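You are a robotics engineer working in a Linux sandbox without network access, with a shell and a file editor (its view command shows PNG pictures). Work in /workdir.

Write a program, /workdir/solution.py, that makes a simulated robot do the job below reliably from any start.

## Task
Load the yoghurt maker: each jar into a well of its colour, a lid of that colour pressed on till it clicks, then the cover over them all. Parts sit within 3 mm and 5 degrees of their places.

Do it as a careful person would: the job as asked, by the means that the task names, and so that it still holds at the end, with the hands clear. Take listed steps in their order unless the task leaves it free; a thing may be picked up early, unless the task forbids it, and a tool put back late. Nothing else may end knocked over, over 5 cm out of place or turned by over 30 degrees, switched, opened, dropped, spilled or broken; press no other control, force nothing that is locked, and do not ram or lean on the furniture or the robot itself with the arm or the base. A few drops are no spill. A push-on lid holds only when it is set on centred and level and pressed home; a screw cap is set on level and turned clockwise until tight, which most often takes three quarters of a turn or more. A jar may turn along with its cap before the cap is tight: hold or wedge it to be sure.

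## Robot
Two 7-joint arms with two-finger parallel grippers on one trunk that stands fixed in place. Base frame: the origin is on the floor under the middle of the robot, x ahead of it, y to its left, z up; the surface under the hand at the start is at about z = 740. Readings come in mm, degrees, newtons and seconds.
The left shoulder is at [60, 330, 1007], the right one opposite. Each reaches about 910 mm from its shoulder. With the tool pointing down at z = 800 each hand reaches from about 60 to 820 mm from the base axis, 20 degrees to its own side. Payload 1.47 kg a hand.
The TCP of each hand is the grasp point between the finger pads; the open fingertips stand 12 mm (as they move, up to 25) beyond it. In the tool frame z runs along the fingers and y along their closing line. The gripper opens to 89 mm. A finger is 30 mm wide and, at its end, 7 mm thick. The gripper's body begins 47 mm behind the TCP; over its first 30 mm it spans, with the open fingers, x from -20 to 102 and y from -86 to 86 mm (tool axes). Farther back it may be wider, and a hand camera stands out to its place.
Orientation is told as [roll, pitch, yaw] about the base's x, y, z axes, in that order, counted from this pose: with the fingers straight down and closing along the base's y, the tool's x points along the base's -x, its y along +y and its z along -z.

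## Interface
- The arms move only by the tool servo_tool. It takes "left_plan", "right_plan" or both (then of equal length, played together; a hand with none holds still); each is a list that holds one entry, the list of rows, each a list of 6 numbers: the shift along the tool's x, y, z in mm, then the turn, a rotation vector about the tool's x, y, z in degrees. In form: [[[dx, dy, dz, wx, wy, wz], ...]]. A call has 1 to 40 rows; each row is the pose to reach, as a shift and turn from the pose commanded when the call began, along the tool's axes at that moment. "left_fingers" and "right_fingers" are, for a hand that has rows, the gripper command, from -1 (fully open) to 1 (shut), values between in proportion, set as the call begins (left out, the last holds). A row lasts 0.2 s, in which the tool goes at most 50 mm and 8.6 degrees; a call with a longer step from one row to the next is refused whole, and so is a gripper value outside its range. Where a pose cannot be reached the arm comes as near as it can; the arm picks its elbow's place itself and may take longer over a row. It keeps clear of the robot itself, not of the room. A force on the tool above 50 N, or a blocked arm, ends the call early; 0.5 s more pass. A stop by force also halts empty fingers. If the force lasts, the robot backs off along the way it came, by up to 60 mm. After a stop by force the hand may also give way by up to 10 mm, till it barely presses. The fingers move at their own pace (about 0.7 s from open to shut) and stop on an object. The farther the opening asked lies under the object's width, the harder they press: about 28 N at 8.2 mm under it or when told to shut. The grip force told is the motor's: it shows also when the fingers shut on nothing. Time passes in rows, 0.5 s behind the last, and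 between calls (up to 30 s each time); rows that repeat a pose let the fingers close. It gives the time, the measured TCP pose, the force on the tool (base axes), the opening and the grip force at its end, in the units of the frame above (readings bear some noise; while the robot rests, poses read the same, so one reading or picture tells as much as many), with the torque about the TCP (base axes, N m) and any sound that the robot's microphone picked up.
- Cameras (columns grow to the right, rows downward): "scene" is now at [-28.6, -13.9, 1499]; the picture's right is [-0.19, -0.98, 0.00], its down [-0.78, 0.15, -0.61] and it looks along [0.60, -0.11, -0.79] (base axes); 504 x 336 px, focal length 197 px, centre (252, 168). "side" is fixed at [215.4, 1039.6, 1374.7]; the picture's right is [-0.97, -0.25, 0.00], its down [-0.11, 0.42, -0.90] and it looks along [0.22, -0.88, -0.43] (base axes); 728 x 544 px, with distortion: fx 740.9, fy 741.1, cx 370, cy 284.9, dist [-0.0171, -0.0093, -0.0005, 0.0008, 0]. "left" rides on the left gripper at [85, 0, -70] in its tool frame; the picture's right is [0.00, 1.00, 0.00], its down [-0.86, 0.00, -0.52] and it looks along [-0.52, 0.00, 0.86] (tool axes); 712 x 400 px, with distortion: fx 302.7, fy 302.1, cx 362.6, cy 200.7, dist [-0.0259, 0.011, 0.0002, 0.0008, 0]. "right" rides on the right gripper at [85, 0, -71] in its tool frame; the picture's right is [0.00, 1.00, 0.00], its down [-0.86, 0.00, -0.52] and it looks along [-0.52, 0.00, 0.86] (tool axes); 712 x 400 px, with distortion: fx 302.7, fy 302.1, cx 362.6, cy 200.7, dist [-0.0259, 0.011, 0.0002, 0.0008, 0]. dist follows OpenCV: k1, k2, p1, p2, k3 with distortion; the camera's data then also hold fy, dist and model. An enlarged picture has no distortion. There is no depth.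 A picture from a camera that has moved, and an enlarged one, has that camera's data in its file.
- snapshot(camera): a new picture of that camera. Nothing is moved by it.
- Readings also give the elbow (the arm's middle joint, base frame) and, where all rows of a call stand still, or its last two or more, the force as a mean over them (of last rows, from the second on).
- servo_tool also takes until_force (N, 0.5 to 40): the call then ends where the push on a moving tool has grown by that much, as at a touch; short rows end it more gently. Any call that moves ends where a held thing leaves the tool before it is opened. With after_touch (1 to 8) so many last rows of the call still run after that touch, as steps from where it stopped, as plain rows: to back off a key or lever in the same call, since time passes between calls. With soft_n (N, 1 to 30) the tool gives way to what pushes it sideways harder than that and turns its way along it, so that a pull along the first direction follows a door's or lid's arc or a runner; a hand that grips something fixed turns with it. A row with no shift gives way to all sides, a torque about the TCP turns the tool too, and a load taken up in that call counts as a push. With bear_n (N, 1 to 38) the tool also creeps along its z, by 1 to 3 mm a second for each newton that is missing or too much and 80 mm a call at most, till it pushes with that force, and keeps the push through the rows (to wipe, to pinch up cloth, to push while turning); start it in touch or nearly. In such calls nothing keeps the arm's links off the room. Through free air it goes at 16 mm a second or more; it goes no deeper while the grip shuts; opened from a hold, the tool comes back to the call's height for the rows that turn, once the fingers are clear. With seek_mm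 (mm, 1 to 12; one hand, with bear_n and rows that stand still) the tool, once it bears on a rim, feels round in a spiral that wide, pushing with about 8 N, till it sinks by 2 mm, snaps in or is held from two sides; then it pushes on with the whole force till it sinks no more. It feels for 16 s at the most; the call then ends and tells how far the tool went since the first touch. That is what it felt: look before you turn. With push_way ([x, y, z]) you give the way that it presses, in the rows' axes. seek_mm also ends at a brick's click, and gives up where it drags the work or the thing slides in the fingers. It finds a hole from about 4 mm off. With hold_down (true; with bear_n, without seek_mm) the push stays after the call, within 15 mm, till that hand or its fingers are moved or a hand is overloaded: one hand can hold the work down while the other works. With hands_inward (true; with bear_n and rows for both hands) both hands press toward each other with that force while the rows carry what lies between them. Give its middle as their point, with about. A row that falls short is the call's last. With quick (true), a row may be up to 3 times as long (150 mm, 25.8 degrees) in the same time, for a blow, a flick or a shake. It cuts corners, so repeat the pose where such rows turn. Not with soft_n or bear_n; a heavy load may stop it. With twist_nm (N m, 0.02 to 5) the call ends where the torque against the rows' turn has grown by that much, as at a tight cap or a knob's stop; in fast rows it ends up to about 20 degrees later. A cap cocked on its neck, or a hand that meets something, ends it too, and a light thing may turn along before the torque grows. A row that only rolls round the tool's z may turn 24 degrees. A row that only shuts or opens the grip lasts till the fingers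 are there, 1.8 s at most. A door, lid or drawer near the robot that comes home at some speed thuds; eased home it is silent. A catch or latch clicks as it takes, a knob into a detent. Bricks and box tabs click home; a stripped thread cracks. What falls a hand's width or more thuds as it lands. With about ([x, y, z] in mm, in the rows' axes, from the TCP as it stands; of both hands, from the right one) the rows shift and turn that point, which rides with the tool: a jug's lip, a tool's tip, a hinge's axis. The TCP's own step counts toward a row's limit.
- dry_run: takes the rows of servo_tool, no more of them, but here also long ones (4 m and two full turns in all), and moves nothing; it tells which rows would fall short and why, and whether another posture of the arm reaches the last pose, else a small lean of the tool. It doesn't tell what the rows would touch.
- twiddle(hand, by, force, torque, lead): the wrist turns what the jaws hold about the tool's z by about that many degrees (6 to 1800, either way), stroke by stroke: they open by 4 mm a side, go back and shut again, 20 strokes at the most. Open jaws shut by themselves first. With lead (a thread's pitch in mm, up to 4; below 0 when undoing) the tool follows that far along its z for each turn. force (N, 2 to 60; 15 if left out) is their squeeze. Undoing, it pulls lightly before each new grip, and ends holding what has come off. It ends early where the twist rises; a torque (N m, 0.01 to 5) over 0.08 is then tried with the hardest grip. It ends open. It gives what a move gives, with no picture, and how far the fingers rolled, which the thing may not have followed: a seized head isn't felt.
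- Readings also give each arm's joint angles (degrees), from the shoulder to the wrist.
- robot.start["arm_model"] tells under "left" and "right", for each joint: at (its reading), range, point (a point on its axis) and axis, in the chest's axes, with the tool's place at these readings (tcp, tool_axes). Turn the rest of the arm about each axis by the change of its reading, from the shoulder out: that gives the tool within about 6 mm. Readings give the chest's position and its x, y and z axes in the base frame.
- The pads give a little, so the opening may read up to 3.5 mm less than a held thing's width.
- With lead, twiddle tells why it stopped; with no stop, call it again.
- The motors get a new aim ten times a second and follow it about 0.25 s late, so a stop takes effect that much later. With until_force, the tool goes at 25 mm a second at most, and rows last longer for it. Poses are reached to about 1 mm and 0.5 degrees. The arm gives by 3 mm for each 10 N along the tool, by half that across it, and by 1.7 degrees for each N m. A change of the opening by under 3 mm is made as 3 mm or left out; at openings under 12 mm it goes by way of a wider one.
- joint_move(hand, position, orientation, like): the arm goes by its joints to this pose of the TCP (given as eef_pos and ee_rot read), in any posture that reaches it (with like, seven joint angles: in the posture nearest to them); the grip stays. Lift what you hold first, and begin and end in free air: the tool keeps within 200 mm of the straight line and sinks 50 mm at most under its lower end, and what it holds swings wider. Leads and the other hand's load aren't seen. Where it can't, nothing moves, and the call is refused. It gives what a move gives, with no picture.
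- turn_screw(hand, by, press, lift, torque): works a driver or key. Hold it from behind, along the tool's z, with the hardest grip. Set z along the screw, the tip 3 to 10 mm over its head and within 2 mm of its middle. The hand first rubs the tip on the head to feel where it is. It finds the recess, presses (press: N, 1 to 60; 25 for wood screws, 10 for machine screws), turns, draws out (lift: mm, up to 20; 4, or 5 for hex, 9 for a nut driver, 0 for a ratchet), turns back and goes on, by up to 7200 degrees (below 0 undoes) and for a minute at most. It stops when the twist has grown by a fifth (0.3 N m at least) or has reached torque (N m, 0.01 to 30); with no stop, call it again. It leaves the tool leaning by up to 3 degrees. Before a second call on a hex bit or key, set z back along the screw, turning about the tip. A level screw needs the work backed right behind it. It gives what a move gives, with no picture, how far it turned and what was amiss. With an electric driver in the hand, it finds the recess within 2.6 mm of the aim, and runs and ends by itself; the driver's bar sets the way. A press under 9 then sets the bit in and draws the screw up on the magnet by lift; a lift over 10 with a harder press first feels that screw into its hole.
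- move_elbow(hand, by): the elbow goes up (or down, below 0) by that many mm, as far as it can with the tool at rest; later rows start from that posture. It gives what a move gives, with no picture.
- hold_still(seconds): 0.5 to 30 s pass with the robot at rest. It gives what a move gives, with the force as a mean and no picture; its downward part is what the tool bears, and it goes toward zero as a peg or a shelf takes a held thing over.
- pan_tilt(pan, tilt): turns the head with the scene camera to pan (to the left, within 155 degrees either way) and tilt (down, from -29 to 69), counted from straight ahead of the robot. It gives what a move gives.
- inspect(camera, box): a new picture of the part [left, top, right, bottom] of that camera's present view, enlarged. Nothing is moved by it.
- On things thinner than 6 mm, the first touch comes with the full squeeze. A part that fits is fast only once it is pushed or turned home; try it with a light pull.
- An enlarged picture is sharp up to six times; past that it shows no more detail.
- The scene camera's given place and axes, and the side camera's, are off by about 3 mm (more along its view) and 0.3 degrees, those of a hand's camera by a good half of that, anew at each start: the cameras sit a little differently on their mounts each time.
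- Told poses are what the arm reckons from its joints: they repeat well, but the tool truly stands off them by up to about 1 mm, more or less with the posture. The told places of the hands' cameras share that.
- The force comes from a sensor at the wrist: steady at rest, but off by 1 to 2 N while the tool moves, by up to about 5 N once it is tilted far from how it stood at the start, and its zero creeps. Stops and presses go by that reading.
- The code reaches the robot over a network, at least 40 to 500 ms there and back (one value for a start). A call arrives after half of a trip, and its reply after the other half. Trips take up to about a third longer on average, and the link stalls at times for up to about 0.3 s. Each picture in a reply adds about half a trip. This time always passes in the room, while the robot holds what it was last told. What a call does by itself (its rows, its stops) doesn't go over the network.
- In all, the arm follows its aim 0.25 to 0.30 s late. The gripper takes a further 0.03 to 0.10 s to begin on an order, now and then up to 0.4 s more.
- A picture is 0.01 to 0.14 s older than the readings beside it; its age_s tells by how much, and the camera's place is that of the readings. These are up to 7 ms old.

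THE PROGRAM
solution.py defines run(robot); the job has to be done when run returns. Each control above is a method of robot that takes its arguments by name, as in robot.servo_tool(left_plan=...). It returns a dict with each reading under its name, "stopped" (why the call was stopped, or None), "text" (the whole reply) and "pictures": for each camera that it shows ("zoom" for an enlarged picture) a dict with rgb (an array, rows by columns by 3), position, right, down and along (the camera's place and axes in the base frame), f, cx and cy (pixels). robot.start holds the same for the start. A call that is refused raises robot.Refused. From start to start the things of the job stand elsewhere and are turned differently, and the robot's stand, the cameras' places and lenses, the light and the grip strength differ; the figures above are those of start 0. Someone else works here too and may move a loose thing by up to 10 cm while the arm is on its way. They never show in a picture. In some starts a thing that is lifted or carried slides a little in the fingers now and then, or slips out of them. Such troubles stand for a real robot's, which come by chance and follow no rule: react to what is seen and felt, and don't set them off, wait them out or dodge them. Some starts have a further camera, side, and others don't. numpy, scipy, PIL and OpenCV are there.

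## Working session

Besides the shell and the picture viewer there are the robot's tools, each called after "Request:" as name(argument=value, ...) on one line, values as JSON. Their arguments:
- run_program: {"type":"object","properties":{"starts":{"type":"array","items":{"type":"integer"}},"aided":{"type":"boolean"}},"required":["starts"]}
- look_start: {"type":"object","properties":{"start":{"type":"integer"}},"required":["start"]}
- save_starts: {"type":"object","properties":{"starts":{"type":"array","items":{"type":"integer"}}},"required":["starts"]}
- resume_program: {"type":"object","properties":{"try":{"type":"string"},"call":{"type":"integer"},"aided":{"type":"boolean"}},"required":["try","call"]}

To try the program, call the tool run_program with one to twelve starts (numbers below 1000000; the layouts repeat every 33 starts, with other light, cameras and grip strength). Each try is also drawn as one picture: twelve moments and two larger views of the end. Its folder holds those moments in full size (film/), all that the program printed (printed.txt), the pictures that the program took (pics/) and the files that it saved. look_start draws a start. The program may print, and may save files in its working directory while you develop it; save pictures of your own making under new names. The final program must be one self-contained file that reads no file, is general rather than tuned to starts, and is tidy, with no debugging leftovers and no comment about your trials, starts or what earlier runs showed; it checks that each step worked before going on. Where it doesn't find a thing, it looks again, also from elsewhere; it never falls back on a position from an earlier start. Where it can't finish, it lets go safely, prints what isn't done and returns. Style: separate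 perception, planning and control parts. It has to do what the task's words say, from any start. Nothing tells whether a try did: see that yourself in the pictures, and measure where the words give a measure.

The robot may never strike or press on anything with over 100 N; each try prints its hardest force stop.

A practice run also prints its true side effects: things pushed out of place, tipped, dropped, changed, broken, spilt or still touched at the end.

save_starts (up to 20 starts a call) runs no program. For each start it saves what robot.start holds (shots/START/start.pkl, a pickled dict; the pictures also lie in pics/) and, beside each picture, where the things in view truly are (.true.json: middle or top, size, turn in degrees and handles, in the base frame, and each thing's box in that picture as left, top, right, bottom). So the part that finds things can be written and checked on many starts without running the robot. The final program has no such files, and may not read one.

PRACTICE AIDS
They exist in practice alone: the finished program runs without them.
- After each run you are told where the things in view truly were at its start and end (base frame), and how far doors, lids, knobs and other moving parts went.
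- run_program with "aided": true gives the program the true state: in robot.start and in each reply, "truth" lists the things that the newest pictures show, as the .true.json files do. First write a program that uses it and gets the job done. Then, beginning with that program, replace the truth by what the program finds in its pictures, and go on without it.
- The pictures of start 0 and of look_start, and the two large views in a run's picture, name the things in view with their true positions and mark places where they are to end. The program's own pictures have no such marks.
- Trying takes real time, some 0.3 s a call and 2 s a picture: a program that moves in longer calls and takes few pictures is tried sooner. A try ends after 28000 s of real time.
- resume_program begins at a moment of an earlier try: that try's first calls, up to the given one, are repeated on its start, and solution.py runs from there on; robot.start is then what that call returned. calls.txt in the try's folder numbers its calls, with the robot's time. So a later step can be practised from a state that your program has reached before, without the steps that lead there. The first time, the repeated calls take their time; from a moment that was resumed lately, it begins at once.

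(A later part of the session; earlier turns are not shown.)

View /workdir/runs/039_start165/film.png

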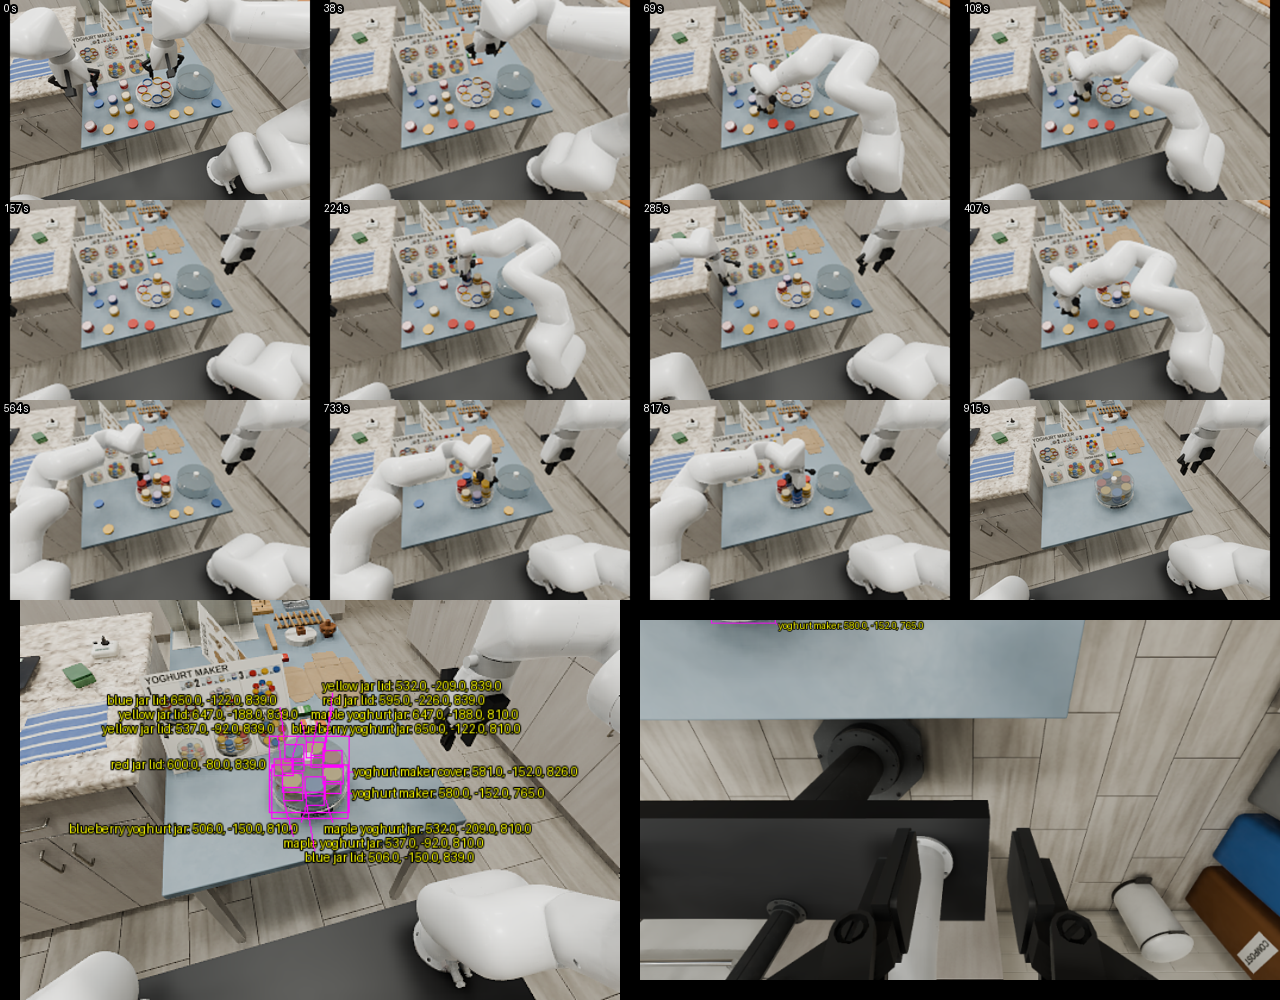

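Request:
run_program(starts=[169,170,171,172,173,174,175,176,177])

```text
start 169: the program ran to its end; ended at 802 s after 458 calls; force stops 0; side effects: none; picture: runs/040_start169/film.png
truly, at the start (base frame, mm): yoghurt maker middle [580.0, -90.0, 765.0], turned -90.0 degrees; blueberry yoghurt jar middle [609.0, 83.0, 772.0], turned 29.0 degrees; maple yoghurt jar middle [573.0, 189.0, 772.0], turned 63.0 degrees; strawberry yoghurt jar middle [381.0, 170.0, 772.0], turned -47.0 degrees; maple yoghurt jar middle [509.0, 94.0, 772.0], turned 101.0 degrees; blueberry yoghurt jar middle [551.0, 269.0, 772.0], turned 90.0 degrees; strawberry yoghurt jar middle [667.0, 186.0, 772.0], turned -56.0 degrees; maple yoghurt jar middle [475.0, 205.0, 772.0], turned 84.0 degrees; yoghurt maker cover middle [676.0, -407.0, 796.0], turned -75.0 degrees; blue jar lid middle [409.0, -13.0, 747.0], turned -3.0 degrees; yellow jar lid middle [433.0, -275.0, 747.0], turned 62.0 degrees; red jar lid middle [412.0, -90.0, 747.0], turned 0.0 degrees; yellow jar lid middle [410.0, 296.0, 747.0], turned 41.0 degrees; blue jar lid middle [432.0, -394.0, 747.0], turned -161.0 degrees; red jar lid middle [408.0, 79.0, 747.0], turned 32.0 degrees; yellow jar lid middle [402.0, -186.0, 747.0], turned -1.0 degrees
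truly, at the end (base frame, mm): yoghurt maker middle [580.0, -90.0, 765.0], turned -90.0 degrees; blueberry yoghurt jar middle [648.0, -58.0, 810.0], turned 52.0 degrees; maple yoghurt jar middle [534.0, -150.0, 810.0], turned 44.0 degrees; strawberry yoghurt jar middle [598.0, -163.0, 810.0], turned -87.0 degrees; maple yoghurt jar middle [649.0, -122.0, 810.0], turned 78.0 degrees; blueberry yoghurt jar middle [506.0, -91.0, 810.0], turned 43.0 degrees; strawberry yoghurt jar middle [598.0, -18.0, 810.0], turned -72.0 degrees; maple yoghurt jar middle [534.0, -31.0, 810.0], turned 65.0 degrees; yoghurt maker cover middle [581.0, -89.0, 826.0], turned -43.0 degrees; blue jar lid middle [648.0, -58.0, 839.0], turned -12.0 degrees; yellow jar lid middle [649.0, -122.0, 839.0], turned 104.0 degrees; red jar lid middle [598.0, -18.0, 839.0], turned 17.0 degrees; yellow jar lid middle [534.0, -150.0, 839.0], turned 2.0 degrees; blue jar lid middle [506.0, -91.0, 839.0], turned -78.0 degrees; red jar lid middle [598.0, -163.0, 839.0], turned 6.0 degrees; yellow jar lid middle [534.0, -31.0, 839.0], turned 8.0 degrees

start 170: the program ran to its end; ended at 944 s after 471 calls; force stops 0; side effects: none; picture: runs/040_start170/film.png
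truly, at the start (base frame, mm): yoghurt maker middle [730.0, -190.0, 765.0], turned -90.0 degrees; blueberry yoghurt jar middle [636.0, -19.0, 772.0], turned 15.0 degrees; maple yoghurt jar middle [742.0, -12.0, 772.0], turned 16.0 degrees; strawberry yoghurt jar middle [609.0, 212.0, 772.0], turned -84.0 degrees; maple yoghurt jar middle [684.0, 172.0, 772.0], turned 170.0 degrees; blueberry yoghurt jar middle [789.0, 176.0, 772.0], turned 89.0 degrees; strawberry yoghurt jar middle [827.0, 16.0, 772.0], turned 80.0 degrees; maple yoghurt jar middle [652.0, 79.0, 772.0], turned -111.0 degrees; yoghurt maker cover middle [736.0, -489.0, 796.0], turned -169.0 degrees; blue jar lid middle [549.0, -117.0, 747.0], turned -11.0 degrees; yellow jar lid middle [547.0, -375.0, 747.0], turned 39.0 degrees; red jar lid middle [539.0, -197.0, 747.0], turned -86.0 degrees; yellow jar lid middle [558.0, 109.0, 747.0], turned -127.0 degrees; blue jar lid middle [549.0, -476.0, 747.0], turned 14.0 degrees; red jar lid middle [550.0, -5.0, 747.0], turned 83.0 degrees; yellow jar lid middle [548.0, -276.0, 747.0], turned 5.0 degrees
truly, at the end (base frame, mm): yoghurt maker middle [730.0, -190.0, 765.0], turned -90.0 degrees; blueberry yoghurt jar middle [797.0, -158.0, 810.0], turned 1.0 degrees; maple yoghurt jar middle [685.0, -249.0, 810.0], turned -2.0 degrees; strawberry yoghurt jar middle [748.0, -263.0, 810.0], turned -117.0 degrees; maple yoghurt jar middle [798.0, -222.0, 810.0], turned 170.0 degrees; blueberry yoghurt jar middle [656.0, -190.0, 810.0], turned 10.0 degrees; strawberry yoghurt jar middle [748.0, -117.0, 810.0], turned 68.0 degrees; maple yoghurt jar middle [685.0, -131.0, 810.0], turned -108.0 degrees; yoghurt maker cover middle [731.0, -190.0, 826.0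], turned -142.0 degrees; blue jar lid middle [656.0, -190.0, 839.0], turned 39.0 degrees; yellow jar lid middle [685.0, -249.0, 839.0], turned 17.0 degrees; red jar lid middle [748.0, -117.0, 839.0], turned -134.0 degrees; yellow jar lid middle [685.0, -131.0, 839.0], turned -146.0 degrees; blue jar lid middle [797.0, -158.0, 839.0], turned -21.0 degrees; red jar lid middle [748.0, -263.0, 839.0], turned 56.0 degrees; yellow jar lid middle [798.0, -222.0, 839.0], turned 67.0 degrees

start 171: the program ran to its end; ended at 955 s after 509 calls; force stops 0; side effects: none; picture: runs/040_start171/film.png
truly, at the start (base frame, mm): yoghurt maker middle [680.0, -90.0, 765.0], turned -90.0 degrees; blueberry yoghurt jar middle [667.0, 82.0, 772.0], turned 39.0 degrees; maple yoghurt jar middle [796.0, 87.0, 772.0], turned -93.0 degrees; strawberry yoghurt jar middle [692.0, 266.0, 772.0], turned -89.0 degrees; maple yoghurt jar middle [502.0, 251.0, 772.0], turned -17.0 degrees; blueberry yoghurt jar middle [779.0, 228.0, 772.0], turned -124.0 degrees; strawberry yoghurt jar middle [684.0, 163.0, 772.0], turned 94.0 degrees; maple yoghurt jar middle [597.0, 203.0, 772.0], turned -115.0 degrees; yoghurt maker cover middle [755.0, -383.0, 796.0], turned -64.0 degrees; blue jar lid middle [503.0, 0.0, 747.0], turned 2.0 degrees; yellow jar lid middle [534.0, -260.0, 747.0], turned 93.0 degrees; red jar lid middle [496.0, -78.0, 747.0], turned -2.0 degrees; yellow jar lid middle [517.0, 163.0, 747.0], turned -4.0 degrees; blue jar lid middle [480.0, -355.0, 747.0], turned 9.0 degrees; red jar lid middle [513.0, 83.0, 747.0], turned -6.0 degrees; yellow jar lid middle [501.0, -180.0, 747.0], turned 8.0 degrees
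truly, at the end (base frame, mm): yoghurt maker middle [680.0, -90.0, 765.0], turned -90.0 degrees; blueberry yoghurt jar middle [749.0, -57.0, 810.0], turned 27.0 degrees; maple yoghurt jar middle [634.0, -149.0, 810.0], turned -115.0 degrees; strawberry yoghurt jar middle [698.0, -18.0, 810.0], turned -132.0 degrees; maple yoghurt jar middle [748.0, -122.0, 810.0], turned -8.0 degrees; blueberry yoghurt jar middle [606.0, -90.0, 810.0], turned 156.0 degrees; strawberry yoghurt jar middle [698.0, -163.0, 810.0], turned 70.0 degrees; maple yoghurt jar middle [634.0, -32.0, 810.0], turned -124.0 degrees; yoghurt maker cover middle [680.0, -90.0, 826.0], turned -39.0 degrees; blue jar lid middle [749.0, -57.0, 839.0], turned -6.0 degrees; yellow jar lid middle [634.0, -32.0, 839.0], turned 112.0 degrees; red jar lid middle [698.0, -18.0, 839.0], turned 17.0 degrees; yellow jar lid middle [634.0, -149.0, 839.0], turned -79.0 degrees; blue jar lid middle [606.0, -90.0, 839.0], turned 87.0 degrees; red jar lid middle [698.0, -163.0, 839.0], turned -34.0 degrees; yellow jar lid middle [748.0, -122.0, 839.0], turned 41.0 degrees
Setback: the yellow jar is no longer where it was

start 172: the program ran to its end; ended at 890 s after 463 calls; force stops 0; side effects: none; picture: runs/040_start172/film.png
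truly, at the start (base frame, mm): yoghurt maker middle [685.0, -208.0, 765.0], turned -89.0 degrees; blueberry yoghurt jar middle [682.0, 124.0, 772.0], turned -178.0 degrees; maple yoghurt jar middle [770.0, -10.0, 772.0], turned -90.0 degrees; strawberry yoghurt jar middle [500.0, 72.0, 772.0], turned 147.0 degrees; maple yoghurt jar middle [614.0, -37.0, 772.0], turned 100.0 degrees; blueberry yoghurt jar middle [769.0, 195.0, 772.0], turned -30.0 degrees; strawberry yoghurt jar middle [758.0, 96.0, 772.0], turned -85.0 degrees; maple yoghurt jar middle [543.0, 192.0, 772.0], turned 144.0 degrees; yoghurt maker cover middle [690.0, -466.0, 796.0], turned -90.0 degrees; blue jar lid middle [507.0, -131.0, 747.0], turned 53.0 degrees; yellow jar lid middle [523.0, -386.0, 747.0], turned -14.0 degrees; red jar lid middle [692.0, -23.0, 747.0], turned 170.0 degrees; yellow jar lid middle [591.0, 74.0, 747.0], turned -36.0 degrees; blue jar lid middle [516.0, -542.0, 747.0], turned 163.0 degrees; red jar lid middle [498.0, -34.0, 747.0], turned 2.0 degrees; yellow jar lid middle [515.0, -234.0, 747.0], turned 8.0 degrees
truly, at the end (base frame, mm): yoghurt maker middle [686.0, -208.0, 765.0], turned -89.0 degrees; blueberry yoghurt jar middle [753.0, -173.0, 810.0], turned 159.0 degrees; maple yoghurt jar middle [640.0, -266.0, 810.0], turned -98.0 degrees; strawberry yoghurt jar middle [704.0, -280.0, 810.0], turned 109.0 degrees; maple yoghurt jar middle [638.0, -149.0, 810.0], turned 104.0 degrees; blueberry yoghurt jar middle [611.0, -209.0, 810.0], turned -119.0 degrees; strawberry yoghurt jar middle [702.0, -135.0, 810.0], turned -103.0 degrees; maple yoghurt jar middle [755.0, -239.0, 810.0], turned 154.0 degrees; yoghurt maker cover middle [686.0, -207.0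, 826.0], turned -67.0 degrees; blue jar lid middle [611.0, -209.0, 839.0], turned 106.0 degrees; yellow jar lid middle [755.0, -239.0, 839.0], turned 45.0 degrees; red jar lid middle [702.0, -135.0, 839.0], turned 141.0 degrees; yellow jar lid middle [638.0, -149.0, 839.0], turned -47.0 degrees; blue jar lid middle [753.0, -173.0, 839.0], turned 137.0 degrees; red jar lid middle [704.0, -280.0, 839.0], turned -28.0 degrees; yellow jar lid middle [640.0, -266.0, 839.0], turned -62.0 degrees

start 173: the program ran to its end; ended at 877 s after 471 calls; force stops 0; side effects: none; picture: runs/040_start173/film.png
truly, at the start (base frame, mm): yoghurt maker middle [630.0, -190.0, 765.0], turned -90.0 degrees; blueberry yoghurt jar middle [636.0, 92.0, 772.0], turned -102.0 degrees; maple yoghurt jar middle [723.0, -22.0, 772.0], turned -17.0 degrees; strawberry yoghurt jar middle [713.0, 74.0, 772.0], turned -80.0 degrees; maple yoghurt jar middle [543.0, -4.0, 772.0], turned 102.0 degrees; blueberry yoghurt jar middle [735.0, 161.0, 772.0], turned -97.0 degrees; strawberry yoghurt jar middle [523.0, 114.0, 772.0], turned -177.0 degrees; maple yoghurt jar middle [565.0, 195.0, 772.0], turned 16.0 degrees; yoghurt maker cover middle [684.0, -468.0, 796.0], turned 163.0 degrees; blue jar lid middle [416.0, -109.0, 747.0], turned 153.0 degrees; yellow jar lid middle [477.0, -415.0, 747.0], turned -92.0 degrees; red jar lid middle [455.0, -193.0, 747.0], turned -2.0 degrees; yellow jar lid middle [433.0, 107.0, 747.0], turned 48.0 degrees; blue jar lid middle [449.0, -508.0, 747.0], turned 77.0 degrees; red jar lid middle [428.0, -5.0, 747.0], turned 110.0 degrees; yellow jar lid middle [455.0, -334.0, 747.0], turned -24.0 degrees
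truly, at the end (base frame, mm): yoghurt maker middle [630.0, -190.0, 765.0], turned -90.0 degrees; blueberry yoghurt jar middle [698.0, -157.0, 810.0], turned -123.0 degrees; maple yoghurt jar middle [584.0, -249.0, 810.0], turned -34.0 degrees; strawberry yoghurt jar middle [648.0, -117.0, 810.0], turned -97.0 degrees; maple yoghurt jar middle [699.0, -222.0, 810.0], turned 122.0 degrees; blueberry yoghurt jar middle [555.0, -191.0, 810.0], turned -170.0 degrees; strawberry yoghurt jar middle [648.0, -263.0, 810.0], turned 146.0 degrees; maple yoghurt jar middle [584.0, -131.0, 810.0], turned -9.0 degrees; yoghurt maker cover middle [631.0, -189.0, 826.0], turned -171.0 degrees; blue jar lid middle [555.0, -191.0, 839.0], turned 133.0 degrees; yellow jar lid middle [584.0, -249.0, 839.0], turned -101.0 degrees; red jar lid middle [648.0, -117.0, 839.0], turned -40.0 degrees; yellow jar lid middle [699.0, -222.0, 839.0], turned 48.0 degrees; blue jar lid middle [698.0, -157.0, 839.0], turned 45.0 degrees; red jar lid middle [648.0, -263.0, 839.0], turned 76.0 degrees; yellow jar lid middle [584.0, -131.0, 839.0], turned 3.0 degrees

start 174: the program ran to its end; ended at 812 s after 489 calls; force stops 0; side effects: none; picture: runs/040_start174/film.png
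truly, at the start (base frame, mm): yoghurt maker middle [680.0, -140.0, 765.0], turned -90.0 degrees; blueberry yoghurt jar middle [683.0, 219.0, 772.0], turned -47.0 degrees; maple yoghurt jar middle [780.0, 33.0, 772.0], turned -59.0 degrees; strawberry yoghurt jar middle [512.0, 208.0, 772.0], turned -172.0 degrees; maple yoghurt jar middle [663.0, 32.0, 772.0], turned 122.0 degrees; blueberry yoghurt jar middle [796.0, 211.0, 772.0], turned -106.0 degrees; strawberry yoghurt jar middle [737.0, 127.0, 772.0], turned -78.0 degrees; maple yoghurt jar middle [589.0, 135.0, 772.0], turned -103.0 degrees; yoghurt maker cover middle [724.0, -432.0, 796.0], turned -112.0 degrees; blue jar lid middle [509.0, -52.0, 747.0], turned 2.0 degrees; yellow jar lid middle [496.0, -305.0, 747.0], turned -166.0 degrees; red jar lid middle [510.0, -137.0, 747.0], turned -8.0 degrees; yellow jar lid middle [492.0, 117.0, 747.0], turned -5.0 degrees; blue jar lid middle [497.0, -413.0, 747.0], turned -14.0 degrees; red jar lid middle [533.0, 26.0, 747.0], turned 5.0 degrees; yellow jar lid middle [505.0, -226.0, 747.0], turned 6.0 degrees
truly, at the end (base frame, mm): yoghurt maker middle [680.0, -140.0, 765.0], turned -90.0 degrees; blueberry yoghurt jar middle [606.0, -140.0, 810.0], turned -97.0 degrees; maple yoghurt jar middle [634.0, -198.0, 810.0], turned -79.0 degrees; strawberry yoghurt jar middle [698.0, -213.0, 810.0], turned 148.0 degrees; maple yoghurt jar middle [749.0, -173.0, 810.0], turned 149.0 degrees; blueberry yoghurt jar middle [748.0, -107.0, 810.0], turned -163.0 degrees; strawberry yoghurt jar middle [698.0, -67.0, 810.0], turned -93.0 degrees; maple yoghurt jar middle [634.0, -81.0, 810.0], turned -112.0 degrees; yoghurt maker cover middle [681.0, -140.0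, 826.0], turned -86.0 degrees; blue jar lid middle [748.0, -107.0, 839.0], turned -83.0 degrees; yellow jar lid middle [634.0, -198.0, 839.0], turned 164.0 degrees; red jar lid middle [698.0, -67.0, 839.0], turned -39.0 degrees; yellow jar lid middle [634.0, -81.0, 839.0], turned -27.0 degrees; blue jar lid middle [606.0, -140.0, 839.0], turned 71.0 degrees; red jar lid middle [698.0, -213.0, 839.0], turned -22.0 degrees; yellow jar lid middle [749.0, -173.0, 839.0], turned 30.0 degrees
Setback: the blue lid is no longer where it was

start 175: the program ran to its end; ended at 875 s after 470 calls; force stops 0; side effects: none; picture: runs/040_start175/film.png
truly, at the start (base frame, mm): yoghurt maker middle [620.0, -188.0, 765.0], turned -90.0 degrees; blueberry yoghurt jar middle [461.0, 193.0, 772.0], turned -80.0 degrees; maple yoghurt jar middle [712.0, -4.0, 772.0], turned -93.0 degrees; strawberry yoghurt jar middle [543.0, 168.0, 772.0], turned -147.0 degrees; maple yoghurt jar middle [526.0, -16.0, 772.0], turned -137.0 degrees; blueberry yoghurt jar middle [670.0, 164.0, 772.0], turned -12.0 degrees; strawberry yoghurt jar middle [642.0, 85.0, 772.0], turned -177.0 degrees; maple yoghurt jar middle [560.0, 77.0, 772.0], turned -96.0 degrees; yoghurt maker cover middle [708.0, -469.0, 796.0], turned 171.0 degrees; blue jar lid middle [440.0, -118.0, 747.0], turned 43.0 degrees; yellow jar lid middle [508.0, -427.0, 747.0], turned -88.0 degrees; red jar lid middle [628.0, -21.0, 747.0], turned 88.0 degrees; yellow jar lid middle [478.0, 68.0, 747.0], turned 0.0 degrees; blue jar lid middle [503.0, -534.0, 747.0], turned 66.0 degrees; red jar lid middle [430.0, -27.0, 747.0], turned -7.0 degrees; yellow jar lid middle [447.0, -262.0, 747.0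], turned -139.0 degrees
truly, at the end (base frame, mm): yoghurt maker middle [620.0, -188.0, 765.0], turned -90.0 degrees; blueberry yoghurt jar middle [688.0, -155.0, 810.0], turned -73.0 degrees; maple yoghurt jar middle [574.0, -247.0, 810.0], turned -95.0 degrees; strawberry yoghurt jar middle [637.0, -261.0, 810.0], turned 175.0 degrees; maple yoghurt jar middle [574.0, -129.0, 810.0], turned -140.0 degrees; blueberry yoghurt jar middle [546.0, -189.0, 810.0], turned -79.0 degrees; strawberry yoghurt jar middle [638.0, -115.0, 810.0], turned 143.0 degrees; maple yoghurt jar middle [689.0, -220.0, 810.0], turned -125.0 degrees; yoghurt maker cover middle [621.0, -188.0, 826.0], turned -162.0 degrees; blue jar lid middle [546.0, -189.0, 839.0], turned 20.0 degrees; yellow jar lid middle [574.0, -247.0, 839.0], turned -99.0 degrees; red jar lid middle [638.0, -115.0, 839.0], turned 39.0 degrees; yellow jar lid middle [574.0, -129.0, 839.0], turned -17.0 degrees; blue jar lid middle [688.0, -155.0, 839.0], turned 42.0 degrees; red jar lid middle [637.0, -261.0, 839.0], turned -38.0 degrees; yellow jar lid middle [689.0, -220.0, 839.0], turned -74.0 degrees

start 176: the program ran to its end; ended at 786 s after 463 calls; force stops 0; side effects: none; picture: runs/040_start176/film.png
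truly, at the start (base frame, mm): yoghurt maker middle [630.0, -240.0, 765.0], turned -90.0 degrees; blueberry yoghurt jar middle [637.0, 34.0, 772.0], turned -103.0 degrees; maple yoghurt jar middle [646.0, 139.0, 772.0], turned -80.0 degrees; strawberry yoghurt jar middle [563.0, 118.0, 772.0], turned -124.0 degrees; maple yoghurt jar middle [576.0, -56.0, 772.0], turned 104.0 degrees; blueberry yoghurt jar middle [735.0, 94.0, 772.0], turned -102.0 degrees; strawberry yoghurt jar middle [735.0, -42.0, 772.0], turned -76.0 degrees; maple yoghurt jar middle [550.0, 25.0, 772.0], turned -107.0 degrees; yoghurt maker cover middle [743.0, -512.0, 796.0], turned -178.0 degrees; blue jar lid middle [452.0, -161.0, 747.0], turned 104.0 degrees; yellow jar lid middle [535.0, -532.0, 747.0], turned -72.0 degrees; red jar lid middle [462.0, -240.0, 747.0], turned 0.0 degrees; yellow jar lid middle [470.0, 84.0, 747.0], turned 89.0 degrees; blue jar lid middle [452.0, -549.0, 747.0], turned -100.0 degrees; red jar lid middle [479.0, -77.0, 747.0], turned -1.0 degrees; yellow jar lid middle [441.0, -373.0, 747.0], turned -3.0 degrees
truly, at the end (base frame, mm): yoghurt maker middle [630.0, -240.0, 765.0], turned -90.0 degrees; blueberry yoghurt jar middle [698.0, -207.0, 810.0], turned -79.0 degrees; maple yoghurt jar middle [584.0, -299.0, 810.0], turned -95.0 degrees; strawberry yoghurt jar middle [648.0, -167.0, 810.0], turned -150.0 degrees; maple yoghurt jar middle [699.0, -272.0, 810.0], turned 81.0 degrees; blueberry yoghurt jar middle [556.0, -241.0, 810.0], turned -138.0 degrees; strawberry yoghurt jar middle [647.0, -313.0, 810.0], turned -98.0 degrees; maple yoghurt jar middle [584.0, -182.0, 810.0], turned -112.0 degrees; yoghurt maker cover middle [632.0,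 -240.0, 826.0], turned -154.0 degrees; blue jar lid middle [698.0, -207.0, 839.0], turned 7.0 degrees; yellow jar lid middle [699.0, -272.0, 839.0], turned 7.0 degrees; red jar lid middle [647.0, -313.0, 839.0], turned -36.0 degrees; yellow jar lid middle [584.0, -299.0, 839.0], turned 17.0 degrees; blue jar lid middle [556.0, -241.0, 839.0], turned 5.0 degrees; red jar lid middle [648.0, -167.0, 839.0], turned -32.0 degrees; yellow jar lid middle [584.0, -182.0, 839.0], turned 32.0 degrees

start 177: the program ran to its end; ended at 1003 s after 500 calls; force stops 0; side effects: none; picture: runs/040_start177/film.png
truly, at the start (base frame, mm): yoghurt maker middle [680.0, -140.0, 765.0], turned -90.0 degrees; blueberry yoghurt jar middle [696.0, 254.0, 772.0], turned -95.0 degrees; maple yoghurt jar middle [687.0, 145.0, 772.0], turned 1.0 degrees; strawberry yoghurt jar middle [616.0, 231.0, 772.0], turned -30.0 degrees; maple yoghurt jar middle [614.0, 29.0, 772.0], turned 160.0 degrees; blueberry yoghurt jar middle [773.0, 182.0, 772.0], turned -92.0 degrees; strawberry yoghurt jar middle [806.0, 21.0, 772.0], turned -178.0 degrees; maple yoghurt jar middle [601.0, 120.0, 772.0], turned -110.0 degrees; yoghurt maker cover middle [736.0, -428.0, 796.0], turned 164.0 degrees; blue jar lid middle [499.0, -42.0, 747.0], turned 23.0 degrees; yellow jar lid middle [505.0, -326.0, 747.0], turned -21.0 degrees; red jar lid middle [513.0, -140.0, 747.0], turned 9.0 degrees; yellow jar lid middle [504.0, 170.0, 747.0], turned -137.0 degrees; blue jar lid middle [508.0, -436.0, 747.0], turned 66.0 degrees; red jar lid middle [504.0, 68.0, 747.0], turned -47.0 degrees; yellow jar lid middle [495.0, -241.0, 747.0], turned -11.0 degrees
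truly, at the end (base frame, mm): yoghurt maker middle [680.0, -140.0, 765.0], turned -90.0 degrees; blueberry yoghurt jar middle [748.0, -107.0, 810.0], turned -156.0 degrees; maple yoghurt jar middle [634.0, -80.0, 810.0], turned -64.0 degrees; strawberry yoghurt jar middle [698.0, -213.0, 810.0], turned -64.0 degrees; maple yoghurt jar middle [634.0, -198.0, 810.0], turned 140.0 degrees; blueberry yoghurt jar middle [606.0, -140.0, 810.0], turned -120.0 degrees; strawberry yoghurt jar middle [697.0, -67.0, 810.0], turned -167.0 degrees; maple yoghurt jar middle [748.0, -173.0, 810.0], turned -84.0 degrees; yoghurt maker cover middle [680.0, -139.0, 826.0], turned -171.0 degrees; blue jar lid middle [748.0, -107.0, 839.0], turned -52.0 degrees; yellow jar lid middle [634.0, -198.0, 839.0], turned -48.0 degrees; red jar lid middle [697.0, -67.0, 839.0], turned -21.0 degrees; yellow jar lid middle [634.0, -80.0, 839.0], turned -163.0 degrees; blue jar lid middle [606.0, -140.0, 839.0], turned 154.0 degrees; red jar lid middle [698.0, -213.0, 839.0], turned -78.0 degrees; yellow jar lid middle [748.0, -173.0, 839.0], turned 31.0 degrees
Setback: the yellow jar is no longer where it was
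```

```bash
cd /workdir && for d in runs/038_start145 runs/039_start168 runs/040_start177; do cmp solution.py $d/solution.py && echo same $d; done; grep -c "pickle\|Recorder\|truth" solution.py; echo tries $(ls -d runs/038_* runs/039_* runs/040_* | wc -l); grep -c "slipped" runs/03[89]_*/printed.txt runs/040_*/printed.txt | grep -v ":0"; echo not done:; grep -l "Not done\|Stopped" runs/03[89]_*/printed.txt runs/040_*/printed.txt; echo moved:; grep -l "no longer" runs/03[89]_*/printed.txt runs/040_*/printed.txt | wc -l
```

```text
same runs/038_start145
same runs/039_start168
same runs/040_start177
0
tries 33
runs/038_start145/printed.txt:1
runs/038_start146/printed.txt:1
runs/038_start148/printed.txt:3
runs/038_start154/printed.txt:1
runs/039_start165/printed.txt:2
not done:
runs/038_start148/printed.txt
moved:
10
```

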